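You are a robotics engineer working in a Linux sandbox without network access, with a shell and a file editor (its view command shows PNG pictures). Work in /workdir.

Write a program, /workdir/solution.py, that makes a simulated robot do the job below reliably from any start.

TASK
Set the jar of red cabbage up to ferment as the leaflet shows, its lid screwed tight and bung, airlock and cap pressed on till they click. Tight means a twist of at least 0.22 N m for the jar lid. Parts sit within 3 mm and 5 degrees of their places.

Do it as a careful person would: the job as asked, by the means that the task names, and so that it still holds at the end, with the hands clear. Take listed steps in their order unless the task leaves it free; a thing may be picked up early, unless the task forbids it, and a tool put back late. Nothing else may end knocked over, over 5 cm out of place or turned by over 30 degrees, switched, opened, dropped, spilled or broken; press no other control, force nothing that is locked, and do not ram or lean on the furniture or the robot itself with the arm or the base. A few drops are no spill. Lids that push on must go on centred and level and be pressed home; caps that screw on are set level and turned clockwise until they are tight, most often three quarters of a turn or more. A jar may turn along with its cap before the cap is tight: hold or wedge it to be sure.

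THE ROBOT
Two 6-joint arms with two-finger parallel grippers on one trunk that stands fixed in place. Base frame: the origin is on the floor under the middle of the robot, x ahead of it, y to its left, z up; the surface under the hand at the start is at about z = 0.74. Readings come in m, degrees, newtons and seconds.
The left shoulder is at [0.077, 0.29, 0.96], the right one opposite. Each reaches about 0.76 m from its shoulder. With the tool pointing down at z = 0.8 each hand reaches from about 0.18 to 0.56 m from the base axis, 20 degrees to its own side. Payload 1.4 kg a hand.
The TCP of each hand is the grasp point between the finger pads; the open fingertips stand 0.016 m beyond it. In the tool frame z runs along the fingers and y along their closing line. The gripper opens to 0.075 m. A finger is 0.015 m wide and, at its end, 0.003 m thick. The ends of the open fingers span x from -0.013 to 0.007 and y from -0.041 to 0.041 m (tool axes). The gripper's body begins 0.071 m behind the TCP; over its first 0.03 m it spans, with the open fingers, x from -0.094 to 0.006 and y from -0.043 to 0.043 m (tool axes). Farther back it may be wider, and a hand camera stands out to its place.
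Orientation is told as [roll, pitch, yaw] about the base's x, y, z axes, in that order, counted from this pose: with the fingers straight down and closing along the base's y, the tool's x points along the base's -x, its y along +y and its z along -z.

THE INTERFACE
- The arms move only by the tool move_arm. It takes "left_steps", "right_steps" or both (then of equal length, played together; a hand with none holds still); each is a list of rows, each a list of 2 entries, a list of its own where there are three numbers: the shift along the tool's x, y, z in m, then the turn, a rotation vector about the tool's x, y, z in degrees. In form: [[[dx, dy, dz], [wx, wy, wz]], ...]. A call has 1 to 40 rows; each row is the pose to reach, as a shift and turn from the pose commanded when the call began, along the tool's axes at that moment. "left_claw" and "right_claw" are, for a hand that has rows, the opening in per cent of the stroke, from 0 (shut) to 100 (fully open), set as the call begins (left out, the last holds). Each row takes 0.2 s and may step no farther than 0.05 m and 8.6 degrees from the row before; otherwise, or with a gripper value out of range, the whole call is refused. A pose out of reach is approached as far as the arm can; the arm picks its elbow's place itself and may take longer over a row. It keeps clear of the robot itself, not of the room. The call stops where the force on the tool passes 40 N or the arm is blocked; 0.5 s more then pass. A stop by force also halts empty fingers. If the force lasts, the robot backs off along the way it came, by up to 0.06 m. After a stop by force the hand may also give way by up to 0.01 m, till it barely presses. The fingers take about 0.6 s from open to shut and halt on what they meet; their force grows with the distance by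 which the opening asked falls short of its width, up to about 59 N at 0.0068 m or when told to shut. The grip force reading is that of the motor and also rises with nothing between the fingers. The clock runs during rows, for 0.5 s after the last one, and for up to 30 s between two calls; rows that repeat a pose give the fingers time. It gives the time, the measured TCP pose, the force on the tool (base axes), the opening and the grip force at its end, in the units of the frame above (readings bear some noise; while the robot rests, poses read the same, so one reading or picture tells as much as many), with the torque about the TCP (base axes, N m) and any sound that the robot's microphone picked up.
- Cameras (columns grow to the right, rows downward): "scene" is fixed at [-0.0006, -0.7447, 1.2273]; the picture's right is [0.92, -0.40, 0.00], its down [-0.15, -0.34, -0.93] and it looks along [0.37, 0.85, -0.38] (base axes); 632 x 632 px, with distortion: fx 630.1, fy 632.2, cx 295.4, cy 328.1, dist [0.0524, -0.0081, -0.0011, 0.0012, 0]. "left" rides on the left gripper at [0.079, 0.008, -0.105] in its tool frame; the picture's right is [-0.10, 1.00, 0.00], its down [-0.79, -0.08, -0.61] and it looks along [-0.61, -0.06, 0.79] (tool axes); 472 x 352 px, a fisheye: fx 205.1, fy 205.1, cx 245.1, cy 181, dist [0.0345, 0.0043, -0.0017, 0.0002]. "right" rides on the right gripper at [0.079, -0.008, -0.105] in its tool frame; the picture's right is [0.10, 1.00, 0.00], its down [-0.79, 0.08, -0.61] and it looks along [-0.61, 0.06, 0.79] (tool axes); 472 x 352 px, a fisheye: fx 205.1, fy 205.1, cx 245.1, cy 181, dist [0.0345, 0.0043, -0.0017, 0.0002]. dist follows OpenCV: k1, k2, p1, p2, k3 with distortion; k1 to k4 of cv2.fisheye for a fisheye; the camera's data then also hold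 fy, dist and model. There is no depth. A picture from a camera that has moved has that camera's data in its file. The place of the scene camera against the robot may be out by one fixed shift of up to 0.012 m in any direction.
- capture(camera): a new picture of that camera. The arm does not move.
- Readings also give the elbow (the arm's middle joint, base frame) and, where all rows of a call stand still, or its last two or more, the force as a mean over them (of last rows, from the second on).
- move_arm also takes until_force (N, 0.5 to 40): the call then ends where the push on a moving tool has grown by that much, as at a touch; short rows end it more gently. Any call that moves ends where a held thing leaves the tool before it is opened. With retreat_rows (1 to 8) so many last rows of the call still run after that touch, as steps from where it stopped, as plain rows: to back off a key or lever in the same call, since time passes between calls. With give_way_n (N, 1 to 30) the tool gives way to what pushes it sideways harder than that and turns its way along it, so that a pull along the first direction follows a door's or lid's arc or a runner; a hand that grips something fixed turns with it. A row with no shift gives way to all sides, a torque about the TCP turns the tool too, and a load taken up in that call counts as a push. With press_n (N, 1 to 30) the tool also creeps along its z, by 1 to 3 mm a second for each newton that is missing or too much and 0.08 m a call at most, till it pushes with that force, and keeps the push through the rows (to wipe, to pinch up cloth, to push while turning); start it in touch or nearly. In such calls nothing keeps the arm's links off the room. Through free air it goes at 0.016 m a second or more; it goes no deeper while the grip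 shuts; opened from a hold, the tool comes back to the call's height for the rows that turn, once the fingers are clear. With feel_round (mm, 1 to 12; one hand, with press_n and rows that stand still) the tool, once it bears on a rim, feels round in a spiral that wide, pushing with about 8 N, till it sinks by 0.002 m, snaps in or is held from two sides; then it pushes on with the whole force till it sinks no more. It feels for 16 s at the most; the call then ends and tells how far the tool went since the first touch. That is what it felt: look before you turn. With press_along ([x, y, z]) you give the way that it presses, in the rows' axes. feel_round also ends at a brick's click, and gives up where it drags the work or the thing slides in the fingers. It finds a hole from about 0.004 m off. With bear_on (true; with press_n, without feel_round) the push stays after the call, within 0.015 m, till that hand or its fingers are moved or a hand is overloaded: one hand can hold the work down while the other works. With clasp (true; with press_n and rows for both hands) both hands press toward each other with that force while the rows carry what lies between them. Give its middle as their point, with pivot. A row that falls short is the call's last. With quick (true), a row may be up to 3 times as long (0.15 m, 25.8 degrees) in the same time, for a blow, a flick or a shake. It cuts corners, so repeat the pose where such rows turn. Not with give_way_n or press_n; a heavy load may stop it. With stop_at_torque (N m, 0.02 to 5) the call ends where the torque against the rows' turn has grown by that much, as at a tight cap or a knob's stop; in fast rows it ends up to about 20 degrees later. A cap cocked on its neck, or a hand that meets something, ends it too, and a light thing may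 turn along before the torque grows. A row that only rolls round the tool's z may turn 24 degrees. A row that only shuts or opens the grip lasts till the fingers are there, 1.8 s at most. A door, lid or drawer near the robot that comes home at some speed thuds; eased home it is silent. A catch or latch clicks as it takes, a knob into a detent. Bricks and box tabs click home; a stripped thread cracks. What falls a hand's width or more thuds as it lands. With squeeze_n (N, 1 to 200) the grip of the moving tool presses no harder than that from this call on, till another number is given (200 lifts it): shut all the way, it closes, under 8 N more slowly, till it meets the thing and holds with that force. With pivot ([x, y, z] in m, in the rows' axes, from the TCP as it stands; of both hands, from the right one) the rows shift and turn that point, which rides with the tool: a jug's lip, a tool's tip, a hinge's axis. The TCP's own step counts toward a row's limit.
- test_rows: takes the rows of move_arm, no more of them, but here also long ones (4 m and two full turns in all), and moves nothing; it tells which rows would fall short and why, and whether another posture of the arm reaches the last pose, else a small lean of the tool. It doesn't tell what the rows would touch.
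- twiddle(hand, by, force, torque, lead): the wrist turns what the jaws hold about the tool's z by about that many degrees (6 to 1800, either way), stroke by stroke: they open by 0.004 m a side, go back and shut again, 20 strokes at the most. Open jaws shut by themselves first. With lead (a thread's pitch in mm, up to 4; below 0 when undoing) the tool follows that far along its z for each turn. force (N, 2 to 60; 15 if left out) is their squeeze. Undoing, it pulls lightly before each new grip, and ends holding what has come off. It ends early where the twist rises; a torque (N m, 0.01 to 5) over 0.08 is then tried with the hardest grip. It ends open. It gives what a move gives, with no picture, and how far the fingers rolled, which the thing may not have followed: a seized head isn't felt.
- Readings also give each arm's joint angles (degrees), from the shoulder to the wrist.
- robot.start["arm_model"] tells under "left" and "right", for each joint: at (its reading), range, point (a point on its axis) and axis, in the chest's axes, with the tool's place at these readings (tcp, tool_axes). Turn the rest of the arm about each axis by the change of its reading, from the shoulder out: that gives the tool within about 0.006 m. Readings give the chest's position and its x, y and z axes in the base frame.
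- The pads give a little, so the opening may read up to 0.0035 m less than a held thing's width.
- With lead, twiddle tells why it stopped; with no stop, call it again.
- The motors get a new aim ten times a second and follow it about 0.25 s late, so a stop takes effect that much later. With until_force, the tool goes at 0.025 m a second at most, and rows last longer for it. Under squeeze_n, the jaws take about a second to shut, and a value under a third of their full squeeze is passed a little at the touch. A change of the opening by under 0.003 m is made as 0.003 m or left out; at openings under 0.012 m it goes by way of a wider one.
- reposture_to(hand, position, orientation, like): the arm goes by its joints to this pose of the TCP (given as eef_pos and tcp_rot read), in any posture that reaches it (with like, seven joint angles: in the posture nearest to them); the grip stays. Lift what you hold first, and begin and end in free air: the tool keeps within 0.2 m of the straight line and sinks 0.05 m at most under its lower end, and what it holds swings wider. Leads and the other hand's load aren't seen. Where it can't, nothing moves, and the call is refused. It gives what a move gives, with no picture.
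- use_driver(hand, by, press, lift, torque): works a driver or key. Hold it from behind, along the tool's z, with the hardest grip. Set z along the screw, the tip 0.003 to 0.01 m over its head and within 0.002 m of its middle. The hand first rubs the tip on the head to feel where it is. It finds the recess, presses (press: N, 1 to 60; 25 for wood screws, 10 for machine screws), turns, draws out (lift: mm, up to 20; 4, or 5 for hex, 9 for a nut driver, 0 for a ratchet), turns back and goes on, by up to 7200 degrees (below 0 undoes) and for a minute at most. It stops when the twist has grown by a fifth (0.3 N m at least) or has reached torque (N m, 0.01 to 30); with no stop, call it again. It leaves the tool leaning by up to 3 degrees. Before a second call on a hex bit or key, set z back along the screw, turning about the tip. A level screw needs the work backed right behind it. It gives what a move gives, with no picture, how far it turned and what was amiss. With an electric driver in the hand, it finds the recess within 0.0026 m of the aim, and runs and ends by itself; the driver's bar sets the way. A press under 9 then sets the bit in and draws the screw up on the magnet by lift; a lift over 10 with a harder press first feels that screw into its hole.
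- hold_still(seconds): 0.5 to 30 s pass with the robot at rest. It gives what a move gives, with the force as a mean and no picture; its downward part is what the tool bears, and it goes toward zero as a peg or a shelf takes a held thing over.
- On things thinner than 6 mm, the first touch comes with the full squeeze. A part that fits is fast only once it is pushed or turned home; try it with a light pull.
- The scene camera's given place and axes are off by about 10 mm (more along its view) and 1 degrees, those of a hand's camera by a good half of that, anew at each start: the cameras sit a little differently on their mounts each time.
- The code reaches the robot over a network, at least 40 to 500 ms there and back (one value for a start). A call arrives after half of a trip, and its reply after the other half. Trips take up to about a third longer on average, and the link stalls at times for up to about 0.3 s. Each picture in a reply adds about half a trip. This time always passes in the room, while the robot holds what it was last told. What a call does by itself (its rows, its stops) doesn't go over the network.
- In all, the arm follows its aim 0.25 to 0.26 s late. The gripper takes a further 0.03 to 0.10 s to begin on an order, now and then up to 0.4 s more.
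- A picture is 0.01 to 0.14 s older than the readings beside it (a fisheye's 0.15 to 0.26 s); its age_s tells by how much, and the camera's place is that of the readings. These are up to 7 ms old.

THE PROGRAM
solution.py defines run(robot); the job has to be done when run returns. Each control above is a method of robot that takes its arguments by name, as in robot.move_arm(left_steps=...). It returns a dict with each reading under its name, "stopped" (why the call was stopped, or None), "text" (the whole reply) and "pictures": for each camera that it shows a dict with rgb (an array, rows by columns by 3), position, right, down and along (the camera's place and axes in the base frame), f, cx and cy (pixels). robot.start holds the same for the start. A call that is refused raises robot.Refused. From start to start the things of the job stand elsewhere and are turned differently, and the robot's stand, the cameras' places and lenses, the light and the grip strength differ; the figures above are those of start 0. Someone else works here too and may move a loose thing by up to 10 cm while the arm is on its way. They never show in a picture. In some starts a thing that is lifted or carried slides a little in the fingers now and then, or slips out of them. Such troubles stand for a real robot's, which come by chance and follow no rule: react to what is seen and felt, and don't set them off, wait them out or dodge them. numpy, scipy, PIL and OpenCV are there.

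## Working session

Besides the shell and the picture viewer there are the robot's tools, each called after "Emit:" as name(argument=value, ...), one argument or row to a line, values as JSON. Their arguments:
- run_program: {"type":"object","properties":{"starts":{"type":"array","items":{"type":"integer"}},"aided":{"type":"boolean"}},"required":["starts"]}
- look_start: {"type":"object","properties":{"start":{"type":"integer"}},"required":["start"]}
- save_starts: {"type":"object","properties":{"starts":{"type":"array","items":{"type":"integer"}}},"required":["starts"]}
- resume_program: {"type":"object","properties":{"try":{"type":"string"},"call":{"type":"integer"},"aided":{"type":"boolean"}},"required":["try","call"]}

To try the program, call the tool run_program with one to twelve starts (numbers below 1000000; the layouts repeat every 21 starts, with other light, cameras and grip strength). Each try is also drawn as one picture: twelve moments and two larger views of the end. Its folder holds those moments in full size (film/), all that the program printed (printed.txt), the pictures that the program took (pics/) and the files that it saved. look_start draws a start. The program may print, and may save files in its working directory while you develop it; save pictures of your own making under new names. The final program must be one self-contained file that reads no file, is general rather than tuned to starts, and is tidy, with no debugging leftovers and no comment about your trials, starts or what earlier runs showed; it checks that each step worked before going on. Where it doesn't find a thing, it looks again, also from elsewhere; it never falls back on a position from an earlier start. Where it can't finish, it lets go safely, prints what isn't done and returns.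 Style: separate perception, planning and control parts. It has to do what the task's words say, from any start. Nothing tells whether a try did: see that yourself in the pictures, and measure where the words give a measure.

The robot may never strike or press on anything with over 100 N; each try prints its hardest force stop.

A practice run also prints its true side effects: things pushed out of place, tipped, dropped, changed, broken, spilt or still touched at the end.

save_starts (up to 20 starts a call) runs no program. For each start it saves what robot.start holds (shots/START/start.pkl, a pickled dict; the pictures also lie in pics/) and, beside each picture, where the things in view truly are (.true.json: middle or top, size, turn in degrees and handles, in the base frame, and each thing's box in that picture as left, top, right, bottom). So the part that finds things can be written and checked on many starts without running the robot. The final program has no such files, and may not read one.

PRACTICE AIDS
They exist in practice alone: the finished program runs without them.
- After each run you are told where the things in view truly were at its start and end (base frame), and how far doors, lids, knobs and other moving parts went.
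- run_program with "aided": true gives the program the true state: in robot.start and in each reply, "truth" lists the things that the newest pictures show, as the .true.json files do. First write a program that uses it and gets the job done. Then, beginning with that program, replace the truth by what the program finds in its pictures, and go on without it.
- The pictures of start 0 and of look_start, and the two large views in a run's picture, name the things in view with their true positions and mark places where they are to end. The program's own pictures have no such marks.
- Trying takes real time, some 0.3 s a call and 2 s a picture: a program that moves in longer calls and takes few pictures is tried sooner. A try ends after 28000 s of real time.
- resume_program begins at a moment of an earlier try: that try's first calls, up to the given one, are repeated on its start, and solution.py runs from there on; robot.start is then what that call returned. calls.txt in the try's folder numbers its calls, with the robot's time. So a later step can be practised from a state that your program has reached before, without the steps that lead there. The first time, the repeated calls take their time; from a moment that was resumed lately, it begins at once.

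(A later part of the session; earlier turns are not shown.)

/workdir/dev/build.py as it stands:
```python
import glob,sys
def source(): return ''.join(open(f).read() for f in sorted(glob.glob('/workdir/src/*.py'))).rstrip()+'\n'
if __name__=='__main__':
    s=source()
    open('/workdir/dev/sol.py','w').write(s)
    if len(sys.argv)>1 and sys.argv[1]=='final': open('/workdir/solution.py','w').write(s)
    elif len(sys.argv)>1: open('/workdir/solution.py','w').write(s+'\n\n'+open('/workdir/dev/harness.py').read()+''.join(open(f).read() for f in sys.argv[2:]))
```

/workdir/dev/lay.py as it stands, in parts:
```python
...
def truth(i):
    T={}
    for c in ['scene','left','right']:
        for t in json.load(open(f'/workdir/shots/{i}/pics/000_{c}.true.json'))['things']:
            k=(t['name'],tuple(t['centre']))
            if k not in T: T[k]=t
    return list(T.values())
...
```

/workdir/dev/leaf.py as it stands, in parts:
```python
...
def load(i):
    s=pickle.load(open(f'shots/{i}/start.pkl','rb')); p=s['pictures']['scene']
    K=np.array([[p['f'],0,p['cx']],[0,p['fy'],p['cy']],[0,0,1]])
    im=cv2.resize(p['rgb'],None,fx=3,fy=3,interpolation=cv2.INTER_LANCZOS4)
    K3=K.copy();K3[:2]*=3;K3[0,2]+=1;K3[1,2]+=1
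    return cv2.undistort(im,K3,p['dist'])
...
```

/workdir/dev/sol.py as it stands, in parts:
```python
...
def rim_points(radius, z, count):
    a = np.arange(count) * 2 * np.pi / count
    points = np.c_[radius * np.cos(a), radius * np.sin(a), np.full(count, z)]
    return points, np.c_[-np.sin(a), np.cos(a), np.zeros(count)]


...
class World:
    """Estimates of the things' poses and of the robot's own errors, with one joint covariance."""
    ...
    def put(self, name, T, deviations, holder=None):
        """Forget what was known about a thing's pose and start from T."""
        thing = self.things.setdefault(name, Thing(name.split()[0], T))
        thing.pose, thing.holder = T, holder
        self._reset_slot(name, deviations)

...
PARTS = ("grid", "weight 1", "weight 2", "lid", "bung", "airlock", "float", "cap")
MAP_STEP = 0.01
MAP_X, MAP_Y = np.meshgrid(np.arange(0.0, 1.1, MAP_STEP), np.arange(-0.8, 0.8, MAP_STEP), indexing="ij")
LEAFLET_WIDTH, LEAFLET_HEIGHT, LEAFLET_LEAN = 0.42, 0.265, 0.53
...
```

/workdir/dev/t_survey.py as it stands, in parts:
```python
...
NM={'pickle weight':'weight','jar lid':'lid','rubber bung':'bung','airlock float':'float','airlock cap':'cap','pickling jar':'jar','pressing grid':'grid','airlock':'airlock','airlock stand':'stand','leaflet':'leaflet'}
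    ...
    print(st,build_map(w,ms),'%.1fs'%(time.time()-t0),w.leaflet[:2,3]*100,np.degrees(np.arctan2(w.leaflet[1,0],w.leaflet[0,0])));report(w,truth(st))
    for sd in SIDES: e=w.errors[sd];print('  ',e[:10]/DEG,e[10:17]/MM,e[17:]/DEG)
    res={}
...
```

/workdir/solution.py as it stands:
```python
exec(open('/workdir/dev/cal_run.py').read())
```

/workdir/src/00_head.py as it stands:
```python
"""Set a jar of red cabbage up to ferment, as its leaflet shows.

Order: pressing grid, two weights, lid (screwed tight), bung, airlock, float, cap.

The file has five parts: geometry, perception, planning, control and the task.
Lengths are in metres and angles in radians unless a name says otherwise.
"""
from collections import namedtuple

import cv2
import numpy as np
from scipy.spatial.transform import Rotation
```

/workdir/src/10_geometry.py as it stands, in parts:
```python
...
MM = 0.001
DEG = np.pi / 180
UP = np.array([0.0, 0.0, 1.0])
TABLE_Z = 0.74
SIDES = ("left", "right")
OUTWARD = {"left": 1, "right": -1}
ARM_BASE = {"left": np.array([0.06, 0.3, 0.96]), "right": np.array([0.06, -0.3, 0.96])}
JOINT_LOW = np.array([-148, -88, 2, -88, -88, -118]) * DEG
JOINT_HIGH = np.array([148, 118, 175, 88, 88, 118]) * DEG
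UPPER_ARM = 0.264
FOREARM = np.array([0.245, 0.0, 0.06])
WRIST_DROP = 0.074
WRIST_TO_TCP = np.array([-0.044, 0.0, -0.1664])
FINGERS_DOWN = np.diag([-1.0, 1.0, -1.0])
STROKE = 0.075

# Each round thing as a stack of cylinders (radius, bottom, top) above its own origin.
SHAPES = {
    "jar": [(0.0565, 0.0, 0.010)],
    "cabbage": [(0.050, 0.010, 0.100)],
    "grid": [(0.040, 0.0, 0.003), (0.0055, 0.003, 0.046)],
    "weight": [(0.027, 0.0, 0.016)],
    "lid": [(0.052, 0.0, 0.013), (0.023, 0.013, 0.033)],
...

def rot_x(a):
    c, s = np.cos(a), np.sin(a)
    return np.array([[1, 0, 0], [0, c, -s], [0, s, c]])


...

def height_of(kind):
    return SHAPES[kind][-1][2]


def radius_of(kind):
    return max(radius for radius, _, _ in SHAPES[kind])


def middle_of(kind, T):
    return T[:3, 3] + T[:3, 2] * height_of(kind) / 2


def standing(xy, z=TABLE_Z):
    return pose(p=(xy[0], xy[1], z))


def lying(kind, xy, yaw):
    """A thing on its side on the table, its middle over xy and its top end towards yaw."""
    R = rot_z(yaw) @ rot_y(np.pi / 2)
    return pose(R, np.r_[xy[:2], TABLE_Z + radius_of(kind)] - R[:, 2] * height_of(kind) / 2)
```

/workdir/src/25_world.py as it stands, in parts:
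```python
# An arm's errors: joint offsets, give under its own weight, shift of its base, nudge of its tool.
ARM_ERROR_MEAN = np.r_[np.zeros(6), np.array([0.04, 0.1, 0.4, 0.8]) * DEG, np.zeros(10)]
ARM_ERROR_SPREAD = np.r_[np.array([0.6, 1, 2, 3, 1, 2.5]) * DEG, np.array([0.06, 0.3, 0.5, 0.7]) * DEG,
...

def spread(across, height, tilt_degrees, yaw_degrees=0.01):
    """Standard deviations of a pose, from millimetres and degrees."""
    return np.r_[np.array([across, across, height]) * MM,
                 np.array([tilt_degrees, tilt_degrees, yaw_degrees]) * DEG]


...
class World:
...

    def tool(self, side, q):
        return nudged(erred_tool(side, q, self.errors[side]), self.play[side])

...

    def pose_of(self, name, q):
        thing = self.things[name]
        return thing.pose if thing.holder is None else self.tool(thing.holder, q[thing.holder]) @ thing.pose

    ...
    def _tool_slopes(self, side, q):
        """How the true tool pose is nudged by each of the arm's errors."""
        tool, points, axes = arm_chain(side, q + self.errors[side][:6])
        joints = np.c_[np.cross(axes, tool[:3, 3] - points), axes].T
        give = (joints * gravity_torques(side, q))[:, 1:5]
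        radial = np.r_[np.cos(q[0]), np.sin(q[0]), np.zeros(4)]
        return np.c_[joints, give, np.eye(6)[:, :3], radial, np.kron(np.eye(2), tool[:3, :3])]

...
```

```bash
cd /workdir && python3 - <<'EOF'
import re
s=open('src/10_geometry.py').read()
a=s.index('def rot_x(a):'); b=s.index('def height_of(kind):')
new='''def axis_rotation(axis, angle):
    """Rotation about a coordinate axis. Like most helpers here it also takes arrays of its values."""
    i, j = (axis + 1) % 3, (axis + 2) % 3
    R = np.zeros(np.shape(angle) + (3, 3))
    R[..., axis, axis] = 1
    R[..., i, i] = R[..., j, j] = np.cos(angle)
    R[..., j, i], R[..., i, j] = np.sin(angle), -np.sin(angle)
    return R


rot_x, rot_y, rot_z = (partial(axis_rotation, axis) for axis in range(3))


def rot(vector):
    return cv2.Rodrigues(np.asarray(vector, float))[0]


def rot_vector(R):
    return Rotation.from_matrix(R).as_rotvec()


def skew(v):
    return np.array([[0, -v[2], v[1]], [v[2], 0, -v[0]], [-v[1], v[0], 0]])


def length(v):
    return np.linalg.norm(v, axis=-1)


def unit(v):
    return v / (length(v)[..., None] + 1e-12)


def wrap(angle):
    return (angle + np.pi) % (2 * np.pi) - np.pi


def heading_of(v):
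    return np.arctan2(v[..., 1], v[..., 0])


def angle_between(a, b):
    return np.arccos(np.clip((unit(a) * unit(b)).sum(-1), -1, 1))


def swing(a, b):
    """The smallest rotation that takes direction a to direction b."""
    return rot(unit(np.cross(a, b)) * angle_between(a, b))


def pose(R=np.eye(3), p=(0, 0, 0)):
    T = np.zeros(np.broadcast_shapes(np.shape(R)[:-2], np.shape(p)[:-1]) + (4, 4))
    T[..., :3, :3], T[..., :3, 3], T[..., 3, 3] = R, p, 1
    return T


def inverse(T):
    return pose(T[:3, :3].T, -T[:3, :3].T @ T[:3, 3])


def carry(T, points):
    return np.asarray(points) @ T[:3, :3].T + T[:3, 3]


def nudged(T, twist):
    """T shifted by twist[:3] and turned about its own origin by twist[3:], in its parent's axes."""
    return pose(rot(twist[3:]) @ T[..., :3, :3], T[..., :3, 3] + twist[:3])


def shifted(T, shift):
    return pose(T[..., :3, :3], T[..., :3, 3] + shift)


def twist_between(A, B):
    return np.r_[B[:3, 3] - A[:3, 3], rot_vector(B[:3, :3] @ A[:3, :3].T)]


def hand_rotation(heading, tilt):
    """Fingers that close horizontally and point down, leaning by tilt towards the heading."""
    return rot_z(heading) @ rot_y(-tilt) @ FINGERS_DOWN


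def arm_chain(side, q):
    """Tool pose, and a point on and the direction of each joint's axis."""
    R0 = rot_z(q[..., 0])
    R1 = R0 @ rot_y(q[..., 1])
    R2 = R1 @ rot_y(q[..., 2] - np.pi / 2)
    R3 = R2 @ rot_y(q[..., 3] - np.pi / 2)
    R4 = R3 @ rot_x(q[..., 4])
    R5 = R4 @ rot_z(q[..., 5])
    base = ARM_BASE[side] + np.zeros_like(R0[..., 0])
    shoulder = base + SHOULDER_OFFSET * R0[..., 0]
    elbow = shoulder + UPPER_ARM * R1[..., 2]
    wrist = elbow + R2 @ FOREARM
    hand = wrist - WRIST_DROP * R3[..., 2]
    points = np.stack([base, shoulder, elbow, wrist, hand, hand], -2)
    axes = np.stack([R0[..., 2], R0[..., 1], R0[..., 1], R0[..., 1], R3[..., 0], R4[..., 2]], -2)
    return pose(R5 @ FINGERS_DOWN, hand + R5 @ WRIST_TO_TCP), points, axes


def forward(side, q):
    return arm_chain(side, q)[0]


def solve_joints(side, T):
    """Joint angles for a tool pose, whatever their limits; for one too far off, the elbow is straight."""
    R = T[..., :3, :3] @ FINGERS_DOWN
    hand = T[..., :3, 3] - R @ WRIST_TO_TCP - ARM_BASE[side]
    heading = heading_of(hand)
    M = rot_z(-heading) @ R
    pitch = np.arctan2(M[..., 0, 2], M[..., 2, 2])
    x = length(hand[..., :2]) - SHOULDER_OFFSET + WRIST_DROP * np.sin(pitch)
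    z = hand[..., 2] + WRIST_DROP * np.cos(pitch)
    forearm = length(FOREARM)
    cosine = np.clip((x * x + z * z - UPPER_ARM ** 2 - forearm ** 2) / (2 * UPPER_ARM * forearm), -1, 1)
    bend = np.arccos(cosine)
    shoulder = np.arctan2(x, z) - np.arctan2(forearm * np.sin(bend), UPPER_ARM + forearm * cosine)
    elbow = bend + np.arctan2(FOREARM[2], FOREARM[0])
    return np.stack([heading, shoulder, elbow, pitch + np.pi - shoulder - elbow,
                     np.arcsin(np.clip(-M[..., 1, 2], -1, 1)), np.arctan2(M[..., 1, 0], M[..., 1, 1])], -1)


def joint_room(q):
    """How far the joints are from their nearest limit; a nearly straight elbow counts as a limit."""
    return np.minimum(np.minimum(q - JOINT_LOW, JOINT_HIGH - q).min(-1), (q[..., 2] - STRAIGHT_ELBOW) / 2)


def gravity_torques(side, q):
    """Rough torque of the arm's own weight about each joint (N m)."""
    tool, points, axes = arm_chain(side, q)
    centres = np.concatenate([(points[..., 1:4, :] + points[..., 2:5, :]) / 2,
                              points[..., 4:5, :] + 0.055 * tool[..., None, :3, 2]], -2)
    torques = np.zeros(np.shape(q))
    for j in range(1, 5):
        arm = LINK_WEIGHTS[j - 1:] @ (centres[..., j - 1:, :] - points[..., j:j + 1, :])
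        torques[..., j] = arm[..., 0] * axes[..., j, 1] - arm[..., 1] * axes[..., j, 0]
    return torques


'''
s=s[:a]+new+s[b:]
s=s.replace('UPPER_ARM = 0.264\n','STRAIGHT_ELBOW = 26 * DEG\nSHOULDER_OFFSET = 0.02\nUPPER_ARM = 0.264\n')
s=s.replace('FINGERS_DOWN = np.diag','LINK_WEIGHTS = 9.8 * np.array([1.4, 1.0, 0.45, 1.1])\nFINGERS_DOWN = np.diag')
open('src/10_geometry.py','w').write(s)
s=open('src/00_head.py').read()
s=s.replace('from collections import namedtuple\n','from collections import namedtuple\nfrom functools import partial\n').replace('from scipy.spatial','from scipy.sparse.csgraph import dijkstra\nfrom scipy.spatial')
open('src/00_head.py','w').write(s)

s=open('src/25_world.py').read()
a=s.index('ARM_ERROR_MEAN ='); b=s.index('def spread(')
s=s[:a]+'''ARM_ERROR_MEAN = np.r_[np.zeros(6), np.array([0.04, 0.1, 0.4, 0.8]) * DEG, np.zeros(9)]
ARM_ERROR_SPREAD = np.r_[np.array([0.6, 1, 2, 3, 1, 2.5]) * DEG, np.array([0.06, 0.3, 0.5, 0.7]) * DEG,
                         np.array([15, 2.5, 5]) * MM, [0.7 * MM] * 3, [0.3 * DEG] * 3]
PLAY_SPREAD = np.repeat([0.7 * MM, 0.15 * DEG], 3)
SCENE_SPREAD = np.repeat([12 * MM, 1 * DEG], 3)


'''+s[b:]
a=s.index('    def tool(self'); b=s.index('    def pose_of(')
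s=s[:a]+'''    def joint_errors(self, side, q):
        errors = self.errors[side]
        return errors[:6] + np.r_[0, errors[6:10], 0] * gravity_torques(side, q)

    def tool(self, side, q):
        """True pose of the tool when the joints read q."""
        errors = self.errors[side]
        T = forward(side, q + self.joint_errors(side, q)) @ nudged(np.eye(4), errors[13:])
        return nudged(shifted(T, errors[10:13]), self.play[side])

    def joints_for(self, side, T):
        """Joint readings at which the tool is truly at T."""
        errors = self.errors[side]
        T = shifted(nudged(T, -self.play[side]), -errors[10:13]) @ inverse(nudged(np.eye(4), errors[13:]))
        q = true_q = solve_joints(side, T)
        for _ in range(3):
            q = true_q - self.joint_errors(side, q)
        straight = true_q[..., 2:3] < STRAIGHT_ELBOW - 5 * DEG
        return np.where(straight, true_q, q)

'''+s[b:]
s=s.replace('''        radial = np.r_[np.cos(q[0]), np.sin(q[0]), np.zeros(4)]
''','').replace('np.eye(6)[:, :3], radial, ','np.eye(6)[:, :3], ')
open('src/25_world.py','w').write(s)
EOF
python3 dev/build.py && sed -i 's/e\[10:17\]\/MM,e\[17:\]\/DEG/e[10:16]\/MM,e[16:]\/DEG/' dev/t_survey.py && python3 dev/t_survey.py
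```

```text
0 [] 4.7s [64.  1.] 9.0
 gauge [-8.7 -0.4] -0.13 jar[ 0.9 -0.2] stand[-2.8 -0.6] grid[-0.4  0.8] weight 1[0.4 1.1] weight 2[-0.3  1.2] lid[0.7 1.7] bung[-0.1 -2.9] airlock[ 0.6 -1.5] float[-1.4  0.2] cap[ 0.2 -1.8] ayaw 0
   [-0.2  0.  -1.   1.  -0.1 -2.7  0.   0.1  0.5  0.6] [-7.3  1.3  0.1  0.   0.  -0.2] [-0.1 -0.3  0. ]
   [ 0.1 -0.4 -0.6  3.6 -0.2  3.7  0.1  0.2  0.5  0.9] [10.3 -1.3  0.   0.   0.5 -0.2] [ 0.   0.2 -0.1]
   {'cabbage': '16 -0.35 0.48', 'grid': '12 -0.14 0.29', 'weight': '19 0.13 0.23', 'lid': '11 -0.14 0.16', 'bung': '14 0.01 0.17', 'airlock': '14 0.57 0.58', 'float': '11 -0.12 0.22', 'jar': '15 -0.02 0.17', 'cap': '14 0.15 0.16'}
9 [] 4.7s [69. 17.] 9.0
 gauge [2.  1.1] -0.14 jar[ 1.5 -1.1] stand[-3.7  0. ] grid[0.2 2.6] weight 1[-0.6  0.8] weight 2[0.3 1.1] lid[0.3 2.2] bung[-0.2 -2.2] airlock[-0.  -1.3] float[-0.4 -2.2] cap[-1.2 -1.2] ayaw 359
   [-0.1 -0.2  0.1 -1.5  0.6  1.1  0.  -0.   0.4  0.3] [-6.   2.2  2.4 -0.2  0.1 -0. ] [ 0.1 -0.2 -0. ]
   [ 0.1 -0.2 -0.9 -4.1  0.8  2.7  0.   0.1  0.2  0.7] [-16.9  -2.5   3.1  -0.1  -0.    0. ] [ 0.  -0.1 -0. ]
   {'cabbage': '16 -0.42 0.53', 'grid': '10 0.02 0.31', 'weight': '26 0.16 0.23', 'lid': '8 -0.19 0.21', 'airlock': '16 0.41 0.50', 'float': '16 -0.17 0.25', 'cap': '14 0.14 0.17', 'jar': '15 0.04 0.22', 'bung': '13 -0.08 0.17'}
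15 [] 4.2s [67. 17.] 3.0000000000000004
 gauge [-2.6 -0.1] -0.15 jar[1.1 0.6] stand[-3.9 -1.6] grid[-0.8  1.8] weight 1[-0.6  0.3] weight 2[-0.3  1. ] lid[0.  0.7] bung[ 1.2 -1.7] airlock[-1.  -0.4] float[ 0.5 -1.2] cap[-1.2 -1.4] ayaw 360
   [-0.1 -0.4 -0.4 -3.2  0.3  1.4  0.   0.   0.3  0.3] [-19.1   3.2   1.9  -0.3   0.2  -0. ] [ 0.1 -0.4 -0. ]
   [ 0.1 -0.8 -0.5  1.5 -0.2 -0.3  0.1  0.2  0.5  0.7] [ 7.  -2.9  3.2 -0.2  0.4 -0.1] [-0.1 -0.  -0. ]
   {'jar': '12 -0.09 0.22', 'cabbage': '13 -0.58 0.64', 'grid': '6 -0.08 0.37', 'weight': '13 0.27 0.32', 'lid': '7 -0.11 0.15', 'airlock': '14 0.45 0.54', 'float': '14 -0.15 0.22', 'cap': '11 0.11 0.14', 'bung': '13 -0.01 0.19'}
```

```bash
cd /workdir && python3 - <<'EOF'
import cv2,numpy as np,pickle
s,log=pickle.load(open('runs/005_start0/log.pkl','rb'))
print({k:(v if k!='rgb' else v.shape) for k,v in log[0]['pic'].items()})
print(log[0]['r'])
print(s.keys())
im=cv2.imread('shots/0/pics/000_scene.png')
cv2.imwrite('pics/crop.png',cv2.resize(im[270:450,200:450],None,fx=4,fy=4,interpolation=cv2.INTER_CUBIC))
EOF
```

```text
{'position': array([0.2882, 0.2693, 1.0975]), 'right': array([ 0.8776,  0.4794, -0.0051]), 'down': array([ 0.3848, -0.698 ,  0.6039]), 'along': array([ 0.2859, -0.532 , -0.7971]), 'f': 205.1, 'cx': 245.1, 'cy': 181.0, 'fy': 205.1, 'dist': array([ 0.0345,  0.0043, -0.0017,  0.0002]), 'model': 'fisheye', 'age_s': 0.179, 'rgb': (352, 472, 3)}
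{'stopped': None, 't': 8.7, 'left_eef_pos': [0.325, 0.2003, 0.9909], 'left_tcp_rot': [-0.2, 0.6, -55.7], 'left_force': [-0.7, 0.7, -0.4], 'left_mean force': [-0.14, 0.01, -0.28], 'left_ft_torque': [0.01, 0.02, -0.01], 'left_grip_width': 0.0751, 'left_grasp_force': 0.0, 'left_joint angles': [25.2, 11.1, 0.0, 90.0, 79.5, 90.1, -30.5], 'left_elbow': [0.124, 0.2699, 1.2189], 'right_eef_pos': [0.2338, -0.4747, 1.0187], 'right_tcp_rot': [0.0, -4.9, -45.1], 'right_force': [0.4, -0.7, -0.4], 'right_mean force': [0.47, -0.56, 0.52], 'right_ft_torque': [0.03, 0.03, -0.02], 'right_grip_width': 0.0751, 'right_grasp_force': 0.1, 'right_joint angles': [-45.1, 0.0, 0.0, 95.1, 79.9, 90.0, 0.0], 'right_elbow': [0.074, -0.3139, 1.2242], "left joints allow a turn about the tool's z of": [90.0, -160.0], 'chest position': [-0.0001, 0.0, 0.9599], 'chest axes': [[1.0, 0.0, 0.0], [0.0, 1.0, 0.0], [0.0, 0.0, 1.0]], 'truth': [{'name': 'pickling jar', 'centre': [0.513, 0.074, 0.815], 'size': [0.113, 0.113, 0.15], 'yaw': 56.0, 'tilt': 0, 'foot_top_z': [0.74, 0.89]}, {'name': 'pressing grid', 'centre': [0.319, 0.179, 0.763], 'size': [0.08, 0.08, 0.046], 'yaw': -15.0, 'tilt': 0, 'foot_top_z': [0.74, 0.786]}, {'name': 'pickle weight', 'centre': [0.341, 0.293, 0.748], 'size': [0.054, 0.054, 0.016], 'yaw': 13.0, 'tilt': 0, 'foot_top_z': [0.74, 0.756]}, {'name': 'pickle weight', 'centre': [0.535, 0.238, 0.748], 'size': [0.054, 0.054, 0.016], 'yaw': 48.0, 'tilt': 0, 'foot_top_z': [0.74, 0.756]}, {'name': 'airlock float', 'centre': [0.246, 0.07, 0.758], 'size': [0.022, 0.022, 0.036], 'yaw': -41.0, 'tilt': 0, 'foot_top_z': [0.74, 0.776]}, {'name': 'jar lid', 'centre': [0.524, 0.382, 0.756], 'size': [0.104, 0.104, 0.033], 'yaw': 165.0, 'tilt': 0, 'foot_top_z': [0.74, 0.773]}, {'name': 'rubber bung', 'centre':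 [0.426, -0.287, 0.755], 'size': [0.028, 0.028, 0.03], 'yaw': -81.0, 'tilt': 0, 'foot_top_z': [0.74, 0.77]}, {'name': 'airlock', 'centre': [0.37, 0.044, 0.757], 'size': [0.034, 0.034, 0.08], 'yaw': -75.0, 'tilt': 90, 'foot_top_z': [0.74, 0.774]}, {'name': 'airlock cap', 'centre': [0.349, -0.17, 0.748], 'size': [0.042, 0.042, 0.016], 'yaw': -6.0, 'tilt': 0, 'foot_top_z': [0.74, 0.756]}, {'name': 'airlock stand', 'centre': [0.475, -0.08, 0.752], 'size': [0.07, 0.06, 0.024], 'yaw': -90.0, 'tilt': 0, 'foot_top_z': [0.74, 0.764]}], 'pictures': {}}
dict_keys(['stopped', 'text', 't', 'left_eef_pos', 'left_tcp_rot', 'left_force', 'left_ft_torque', 'left_grip_width', 'left_grasp_force', 'left_joint angles', 'left_elbow', 'right_eef_pos', 'right_tcp_rot', 'right_force', 'right_ft_torque', 'right_grip_width', 'right_grasp_force', 'right_joint angles', 'right_elbow', 'chest position', 'chest axes', 'truth', 'pictures', 'arm_model'])
```

View /workdir/pics/crop.png

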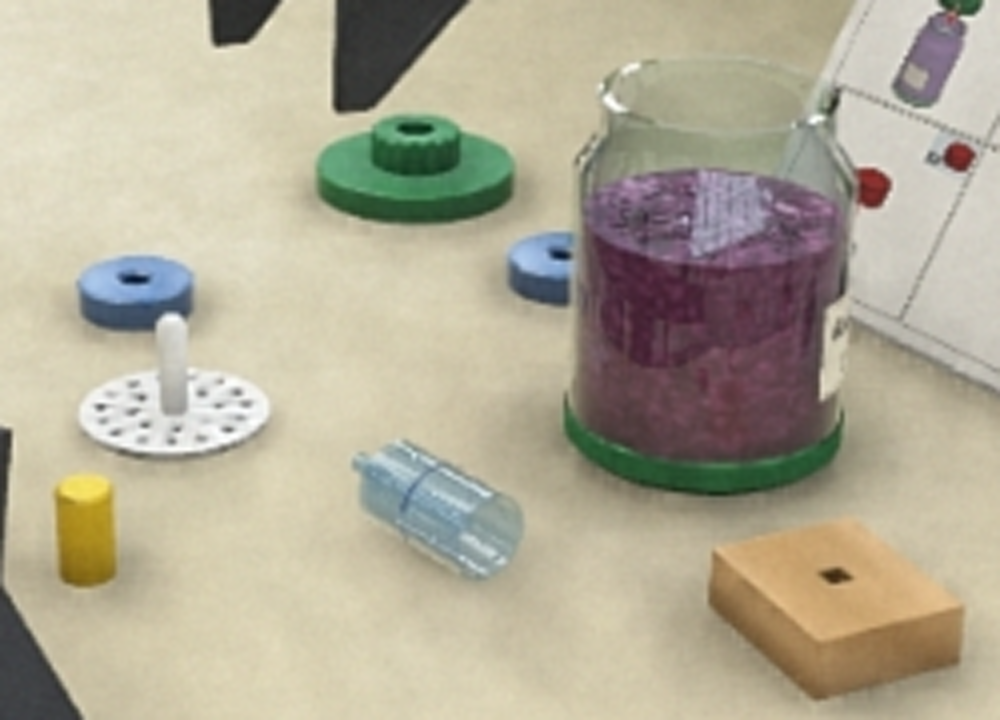

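```bash
cd /workdir && cat > src/30_planning.py <<'EOF'
# =============================================================================
# Planning: clearances, grasps and paths
# =============================================================================

# Spheres in the tool (x, y, z, radius) that cover a finger, with y counted from its pad, and the hand.
FINGER_SPHERES = MM * np.array([
    (4, 1.5, 13, 3), (-3, 1.5, 13, 3), (3, 2.5, 3, 4), (-12, 2, 3, 4), (2, 4, -10, 5), (-10, 3, -10, 5),
    (-22, 2, -10, 5), (0, 7, -24, 8), (-15, 5, -24, 8), (-32, 3, -24, 8), (-3, 11, -40, 13),
    (-22, 8, -40, 12), (-42, 5, -38, 11), (-60, 4, -42, 11), (-80, 3, -48, 11), (-4, 13, -54, 16),
    (-30, 10, -54, 15), (-55, 6, -54, 13)])
HAND_SPHERES = MM * np.array(
    [(x, y, -76, 22) for x in (-10, -44, -78) for y in (-28, 0, 28)]
    + [(-44, 0, z, 38) for z in (-105, -140, -175)]
    + [(88, -8, -117, 25), (88, 8, -117, 25), (55, 0, -125, 15), (20, 0, -125, 15)])
LINK_RADII = MM * np.array([50, 50, 55, 55, 50, 50, 50, 50, 45, 45])

BEAM = (np.array([-0.10, -0.485, 0.83]), np.array([0.16, 0.485, 0.90]))
NECK_RADIUS, JAR_HEIGHT = 0.043, 0.15
TRANSIT_GAP = 0.02

# The point of the tool that is put on a thing's axis.
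GRASP_POINT = np.array([0.001, 0.0, 0.008])

# How a thing is gripped: height of the grasp, width there, play on each side of it, squeeze (N).
Grip = namedtuple("Grip", "height width play squeeze")
GRIPS = {
    "grid": Grip(0.036, 0.011, 0.009, 25), "weight": Grip(0.0135, 0.054, 0.007, 30),
    "lid": Grip(0.026, 0.046, 0.008, 40), "bung": Grip(0.024, 0.028, 0.008, 25),
    "airlock": Grip(0.055, 0.034, 0.009, 25), "float": Grip(0.033, 0.022, 0.008, 15),
    "cap": Grip(0.0135, 0.042, 0.008, 20),
}

HEADINGS = np.arange(-180, 180, 10) * DEG
TILTS = np.arange(-60, 141, 5) * DEG


def open_width(kind):
    return GRIPS[kind].width + 2 * GRIPS[kind].play


def hand_on(kind, heading, tilt):
    """Pose of the tool, in a thing's own axes, that grips it with this heading and tilt."""
    R = hand_rotation(heading, tilt)
    return pose(R, UP * GRIPS[kind].height - R @ GRASP_POINT)


def robot_spheres(world, side, q, opening, load=np.zeros((0, 4))):
    """Centres and radii of spheres that cover an arm, its hand and what that holds."""
    finger = FINGER_SPHERES + [0, opening / 2, 0, 0]
    spheres = np.vstack([finger, finger * [1, -1, 1, 1], HAND_SPHERES, load])
    tool = world.tool(side, q)
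    hand = spheres[:, :3] @ np.swapaxes(tool[..., :3, :3], -1, -2) + tool[..., None, :3, 3]
    _, points, axes = arm_chain(side, q + world.joint_errors(side, q))
    _, shoulder, elbow, wrist, palm, _ = np.moveaxis(points + world.errors[side][10:13], -2, 0)
    links = ([shoulder + share * (elbow - shoulder) for share in (0.5, 0.75, 1)]
             + [elbow + share * (wrist - elbow) for share in (0.25, 0.5, 0.75, 1)]
             + [(wrist + palm) / 2, palm, palm + 0.062 * axes[..., 4, :]])
    return np.concatenate([hand, np.stack(links, -2)], -2), np.r_[spheres[:, 3], LINK_RADII]


def load_spheres(kind, T):
    """Small spheres on the rims of a thing at pose T."""
    points = np.vstack([rim_points(radius, z, 10)[0] for radius, bottom, top in SHAPES[kind] for z in (bottom, top)])
    return np.c_[carry(T, points), np.full(len(points), 1 * MM)]


def ring_distance(points, inner, outer, bottom, top):
    radius = np.hypot(points[..., 0], points[..., 1])
    across = np.maximum(inner - radius, radius - outer)
    along = np.maximum(bottom - points[..., 2], points[..., 2] - top)
    return np.hypot(np.maximum(across, 0), np.maximum(along, 0)) + np.minimum(np.maximum(across, along), 0)


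def solid_rings(kind):
    if kind == "jar":
        return [(NECK_RADIUS, radius_of("jar"), 0.0, JAR_HEIGHT), (-1, NECK_RADIUS, 0.0, height_of("cabbage"))]
    if kind == "stand":
        return [(-1, 0.05, 0.0, height_of("stand"))]
    return [(-1, radius, bottom, top) for radius, bottom, top in SHAPES[kind]]


class Room:
    """What one arm has to keep clear of. moved gives things other poses; None takes them away."""

    def __init__(self, world, side, opening, q=None, moved=None, laden=True):
        self.world, self.side, self.opening = world, side, opening
        poses = {name: thing.pose for name, thing in world.things.items() if thing.holder is None}
        poses.update(moved or {})
        self.solids = [(inverse(T), solid_rings(world.things[name].kind))
                       for name, T in poses.items() if T is not None]
        self.load = np.vstack([np.zeros((0, 4))] + [load_spheres(thing.kind, thing.pose)
                              for thing in world.things.values() if laden and thing.holder == side])
        other = other_side(side)
        self.other_arm = robot_spheres(world, other, PARKED[other] if q is None else q[other], STROKE)

    def clearance(self, q):
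        """The least gap between the arm and the room for each row of joint readings."""
        centres, radii = robot_spheres(self.world, self.side, np.atleast_2d(q), self.opening, self.load)
        gaps = [centres[..., 2] - TABLE_Z, length(centres - np.clip(centres, *BEAM))]
        for back, rings in self.solids:
            local = carry(back, centres)
            gaps += [ring_distance(local, *ring) for ring in rings]
        for base in ARM_BASE.values():
            gaps.append(ring_distance(centres - base, -1, 0.06, -0.07, 0.03))
        if self.world.leaflet is not None:
            x, y, z = np.moveaxis(carry(inverse(self.world.leaflet), centres), -1, 0)
            gaps.append(np.max([(LEAFLET_LEAN * z - x) / np.hypot(1, LEAFLET_LEAN), x - 0.2,
                                np.abs(y) - LEAFLET_WIDTH / 2, z - LEAFLET_HEIGHT], 0) - 0.012)
        gap = (np.min(gaps, 0) - radii).min(-1)
        others, other_radii = self.other_arm
        near = length(centres - others.mean(0)).min(-1) < 0.45
        apart = length(centres[near][:, ::2, None] - others[::2]) - radii[::2, None] - other_radii[::2]
        gap[near] = np.minimum(gap[near], apart.min((1, 2), initial=1) - 0.03)
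        return gap

    def strain(self, T, lifts=(0.0,)):
        """How awkward each tool pose is, also when raised by each lift; infinite if it can't be had."""
        flat = T.reshape(-1, 4, 4)
        cost = np.zeros(len(flat))
        for lift in lifts:
            rows = np.flatnonzero(np.isfinite(cost))
            q = self.world.joints_for(self.side, shifted(flat[rows], lift * UP))
            slack, gap = joint_room(q), np.zeros(len(rows))
            if (slack > 0).any():
                gap[slack > 0] = self.clearance(q[slack > 0])
            each = (np.exp(-np.maximum(slack, 0) / (5 * DEG)) + np.exp(-np.maximum(gap, 0) / (2 * MM))
                    + 0.15 * q[:, 4] ** 2 + 0.04 * q[:, 5] ** 2)
            cost[rows] = np.where(gap > 0, np.maximum(cost[rows], each), np.inf)
        return cost.reshape(T.shape[:-2])


def is_upright(T):
    return T[2, 2] > 0.8


def grasp_options(kind, T):
    """Tool poses that grip a thing at T with a level closing line: one row for each of the TILTS."""
    if abs(T[2, 2]) > 0.8:
        headings = HEADINGS
    else:
        headings = heading_of(T[2, :2]) + np.array([0, np.pi])
    return T @ hand_on(kind, headings, TILTS[:, None])


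def pick_lift(kind, T):
    """How far over its grasp the hand stops to look at a thing."""
    return 0.035 + (height_of(kind) - GRIPS[kind].height if is_upright(T) else radius_of(kind))


def pick_strains(world, side, name, T):
    """For each of the TILTS, the easiest way to pick a thing from T or put it there, and its strain."""
    kind = world.things[name].kind
    options = grasp_options(kind, T)
    lift = pick_lift(kind, T)
    strain = Room(world, side, open_width(kind), moved={name: T}, laden=False).strain(options, (0, lift / 3, lift))
    best = strain.argmin(1)
    return options[np.arange(len(best)), best], strain.min(1)


def place_strains(world, side, name, seat, lifts):
    """For each of the TILTS, the strain of bringing a thing to its seat with the best heading."""
    kind = world.things[name].kind
    room = Room(world, side, GRIPS[kind].width + 2 * RELEASE_PLAY, moved={name: None}, laden=False)
    return room.strain(grasp_options(kind, seat), lifts).min(1) + 0.25 * np.minimum(np.abs(TILTS), 1.2) ** 2


RELEASE_PLAY = 0.003
Pick = namedtuple("Pick", "side hand relay")


def plan_pick(world, name, seat, lifts, sides=SIDES):
    """How to pick a thing up so that it can go to its seat, if need be by way of a place on the table."""
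    here = world.things[name].pose
    picks = {side: pick_strains(world, side, name, here) for side in sides}
    places = {side: place_strains(world, side, name, seat, lifts) for side in SIDES}
    best, plan = np.inf, None
    for side, (hands, strain) in picks.items():
        total = strain + places[side]
        if total.min() < best:
            best, plan = total.min(), Pick(side, hands[total.argmin()], None)
    if best < RELAY_STRAIN or not any(np.isfinite(strain).any() for _, strain in picks.values()):
        return plan
    for spot in relay_spots(world, name):
        there = {side: pick_strains(world, side, name, spot)[1] for side in SIDES}
        onward = min((there[side] + places[side]).min() for side in SIDES)
        for side, (hands, strain) in picks.items():
            first = strain + there[side] + 0.25 * np.minimum(np.abs(TILTS), 1.2) ** 2
            if 0.3 * first.min() + onward + RELAY_COST < best:
                best, plan = 0.3 * first.min() + onward + RELAY_COST, Pick(side, hands[first.argmin()], spot)
    return plan


RELAY_STRAIN, RELAY_COST = 1.8, 0.6


def free_places(world, name):
    """Places on the table's middle, the roomiest first, where a thing can be put down for a while."""
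    kind = world.things[name].kind
    size = max(radius_of(kind), height_of(kind) / 2)
    top = cv2.morphologyEx(world.free_table.astype(np.uint8), cv2.MORPH_CLOSE, np.ones((15, 15), np.uint8))
    room = cv2.distanceTransform(top, cv2.DIST_L2, 5) * MAP_STEP - 0.02
    cells = np.dstack([MAP_X, MAP_Y])
    for other, thing in world.things.items():
        if other != name and thing.holder is None:
            reach = 0.07 if thing.kind in ("jar", "stand") else max(radius_of(thing.kind), height_of(thing.kind) / 2)
            room = np.minimum(room, length(cells - middle_of(thing.kind, thing.pose)[:2]) - reach)
    room[(MAP_X < 0.24) | (MAP_X > 0.56) | (np.abs(MAP_Y) > 0.4)] = 0
    places = []
    while len(places) < 14 and room.max() > size + 0.015:
        places.append(cells[np.unravel_index(room.argmax(), room.shape)])
        room[length(cells - places[-1]) < 0.07] = 0
    return places


def relay_spots(world, name):
    thing = world.things[name]
    for place in free_places(world, name):
        if abs(thing.pose[2, 2]) > 0.8:
            yield pose(thing.pose[:3, :3], np.r_[place, thing.pose[2, 3]])
        else:
            for base in ARM_BASE.values():
                for turn in (-0.7, 0, 0.7):
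                    yield lying(thing.kind, place, heading_of(place - base[:2]) + turn)


def plan_place(room, in_hand, seat, lifts):
    """The easiest tool pose that puts a held thing on its seat, turned any way about its axis."""
    spins = HEADINGS if abs(seat[2, 2]) > 0.8 else np.arange(-180, 180, 2) * DEG
    options = seat @ pose(rot_z(spins)) @ inverse(in_hand)
    strain = room.strain(options, lifts) + 3 * np.abs(options[:, 2, 1])
    return options[strain.argmin()] if np.isfinite(strain.min()) else None


def joint_line(start, goal, step):
    count = max(1, int(np.ceil(np.abs(goal - start).max() / step)))
    return start + np.outer(np.arange(1, count + 1) / count, goal - start)


def plan_path(room, start, goal):
    """Corners of a clear path in joint space, the goal included; None if none is found."""
    ends = np.array([start, goal])
    end_gaps, end_tools = room.clearance(ends), room.world.tool(room.side, ends)

    def is_clear(a, b):
        q = joint_line(a, b, 1.5 * DEG)
        away = length(forward(room.side, q)[:, None, :3, 3] - forward(room.side, ends)[:, :3, 3])
        needed = np.minimum((end_gaps - 2 * MM + 0.15 * away).min(1), TRANSIT_GAP)
        return np.all(room.clearance(q) > needed)

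    if is_clear(start, goal):
        return [goal]
    random = np.random.default_rng(0)
    raised = [room.world.joints_for(room.side, shifted(end_tools, UP * lift)) for lift in (0.03, 0.06, 0.12, 0.2)]
    for count, scatter in ((150, 0.15), (400, 0.4)):
        between = start + random.uniform(-0.1, 1.1, (count, 1)) * (goal - start)
        nodes = np.vstack(raised + [between + random.normal(0, scatter, (count, 6))])
        nodes = nodes[joint_room(nodes) > 0]
        nodes = np.vstack([ends, nodes[room.clearance(nodes) > TRANSIT_GAP]])
        costs = length((nodes[:, None] - nodes) * [1.5, 1.5, 1.2, 0.8, 0.6, 0.3]) + 0.1
        checked = set()
        for _ in range(300):
            previous = dijkstra(costs, indices=1, return_predecessors=True)[1]
            if previous[0] < 0:
                break
            route = [0]
            while route[-1] != 1:
                route.append(previous[route[-1]])
            for a, b in set(zip(route, route[1:])) - checked:
                checked.add((a, b))
                if not is_clear(nodes[a], nodes[b]):
                    costs[a, b] = costs[b, a] = 0
            if all(costs[a, b] for a, b in zip(route, route[1:])):
                return list(nodes[route[1:]])
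    return None


EOF
python3 - <<'EOF'
s=open('/workdir/src/10_geometry.py').read()
s=s.replace('STROKE = 0.075\n','STROKE = 0.075\nPARKED = {side: np.array([50 * OUTWARD[side], -5, 85, 90, 0, 0]) * DEG for side in SIDES}\n')
s=s.replace('def arm_chain(side, q):','def other_side(side):\n    return SIDES[side == "left"]\n\n\ndef arm_chain(side, q):')
open('/workdir/src/10_geometry.py','w').write(s)
EOF
python3 dev/build.py
cat > dev/t_plan.py <<'EOF'
import sys,time,pickle
sys.path.insert(0,'/workdir/dev')
from sol import *
from lay import truth
from t_survey import NM
np.set_printoptions(precision=2,suppress=True,linewidth=190)
def true_world(st):
    w=World();k=0
    for t in truth(st):
        n=NM[t['name']]
        if n=='weight': k+=1;n='weight %d'%k
        if n=='leaflet':
            continue
        w.put(n,lying('airlock',np.array(t['centre']),t['yaw']*DEG) if n=='airlock' else standing(t['centre']),spread(1,1,1))
    w.free_table=(MAP_X>0.15)&(MAP_X<0.8)
    return w
H={'grid':.10,'weight 1':.103,'weight 2':.119,'lid':.14,'bung':.161,'airlock':.169,'float':.20,'cap':.236}
LF={'grid':(0,.02,.065),'weight 1':(.033,.06),'weight 2':(.017,.045),'lid':(0,.03),'bung':(0,.03),'airlock':(0,.04),'float':(0.02,.065),'cap':(0,.03)}
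if __name__=='__main__':
  for st in range(21):
    w=true_world(st);t0=time.time();out=[]
    if 'jar' not in w.things: print(st,'no jar');continue
    for n in PARTS:
        if n not in w.things: out.append(n+' ?');continue
        seat=shifted(w.things['jar'].pose,UP*H[n])
        p=plan_pick(w,n,seat,LF[n])
        if p is None: out.append(n[:3]+' NONE')
        else:
            tilt=angle_between(p.hand[:3,2],-w.things[n].pose[:3,2])/DEG
            out.append('%s %s%.0f%s'%(n[:3],p.side[0],tilt,'' if p.relay is None else ' RELAY'))
        w.things[n].pose=seat
    print(st,'|'.join(out),'%.1fs'%(time.time()-t0),flush=True)
EOF
python3 dev/t_plan.py
```

```text
0 gri l30|wei l25|wei l25|lid l30|bun r45|air l85|flo NONE|cap l35 2.1s
1 gri l30|wei r50|wei l25|lid l50|bun l25|air NONE|flo NONE|cap l35 2.1s
2 gri l45|wei l40|wei l40|lid l45|bun l45|air l90|flo NONE|cap l50 2.1s
3 gri l45|wei l45|wei l45|lid l45|bun l45|air r95|flo NONE|cap l50 1.9s
4 gri l50|wei l45|wei l45|lid l45|bun r50|air r130 RELAY|flo NONE|cap r50 2.9s
5 gri l35|wei l30|wei l30|lid l35|bun r50|air NONE|flo NONE|cap l40 1.9s
6 gri l55|wei r25|wei r50|lid l55|bun r20|air r85|flo NONE|cap r30 2.0s
7 gri l30|wei l25|wei l25|lid l30|bun l35|air r100|flo NONE|cap l40 2.1s
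8 gri l45|wei r40|wei l45|lid l50|bun r35|air l95|flo NONE|cap r15 2.2s
9 gri l40|wei l35|wei l35|lid l40|bun l40|air l90|flo NONE|cap l45 2.1s
10 gri l40|wei r30|wei l35|lid l40|bun r35|air r60|flo NONE|cap r50 2.0s
11 gri l30|wei l25|wei l25|lid l30|bun l30|air l90|flo NONE|cap l45 2.0s
12 gri l30|wei l25|wei l35|lid l25|bun l25|air NONE|flo NONE|cap l35 1.9s
13 gri l15|wei NONE|wei r35|lid l50|bun r20|air l40|flo NONE|cap r30 2.1s
14 gri l40|wei l40|wei l35|lid l40|bun l35|air r105|flo NONE|cap l45 2.0s
15 gri l20|wei l15|wei l20|lid l20|bun l40|air l45|flo NONE|cap l25 2.0s
16 gri l40|wei l45|wei l40|lid l40|bun l40|air r85|flo NONE|cap l45 1.8s
17 gri NONE|wei l40|wei l40|lid l55|bun l10|air l45|flo NONE|cap l20 1.9s
18 gri l25|wei l20|wei l20|lid l20|bun l45|air l40|flo NONE|cap l30 1.9s
19 gri l25|wei l20|wei l35|lid l25|bun l25|air r60|flo NONE|cap l35 1.8s
20 gri l20|wei r50|wei l35 RELAY|lid l35|bun l15|air r85|flo NONE|cap l25 3.0s
```

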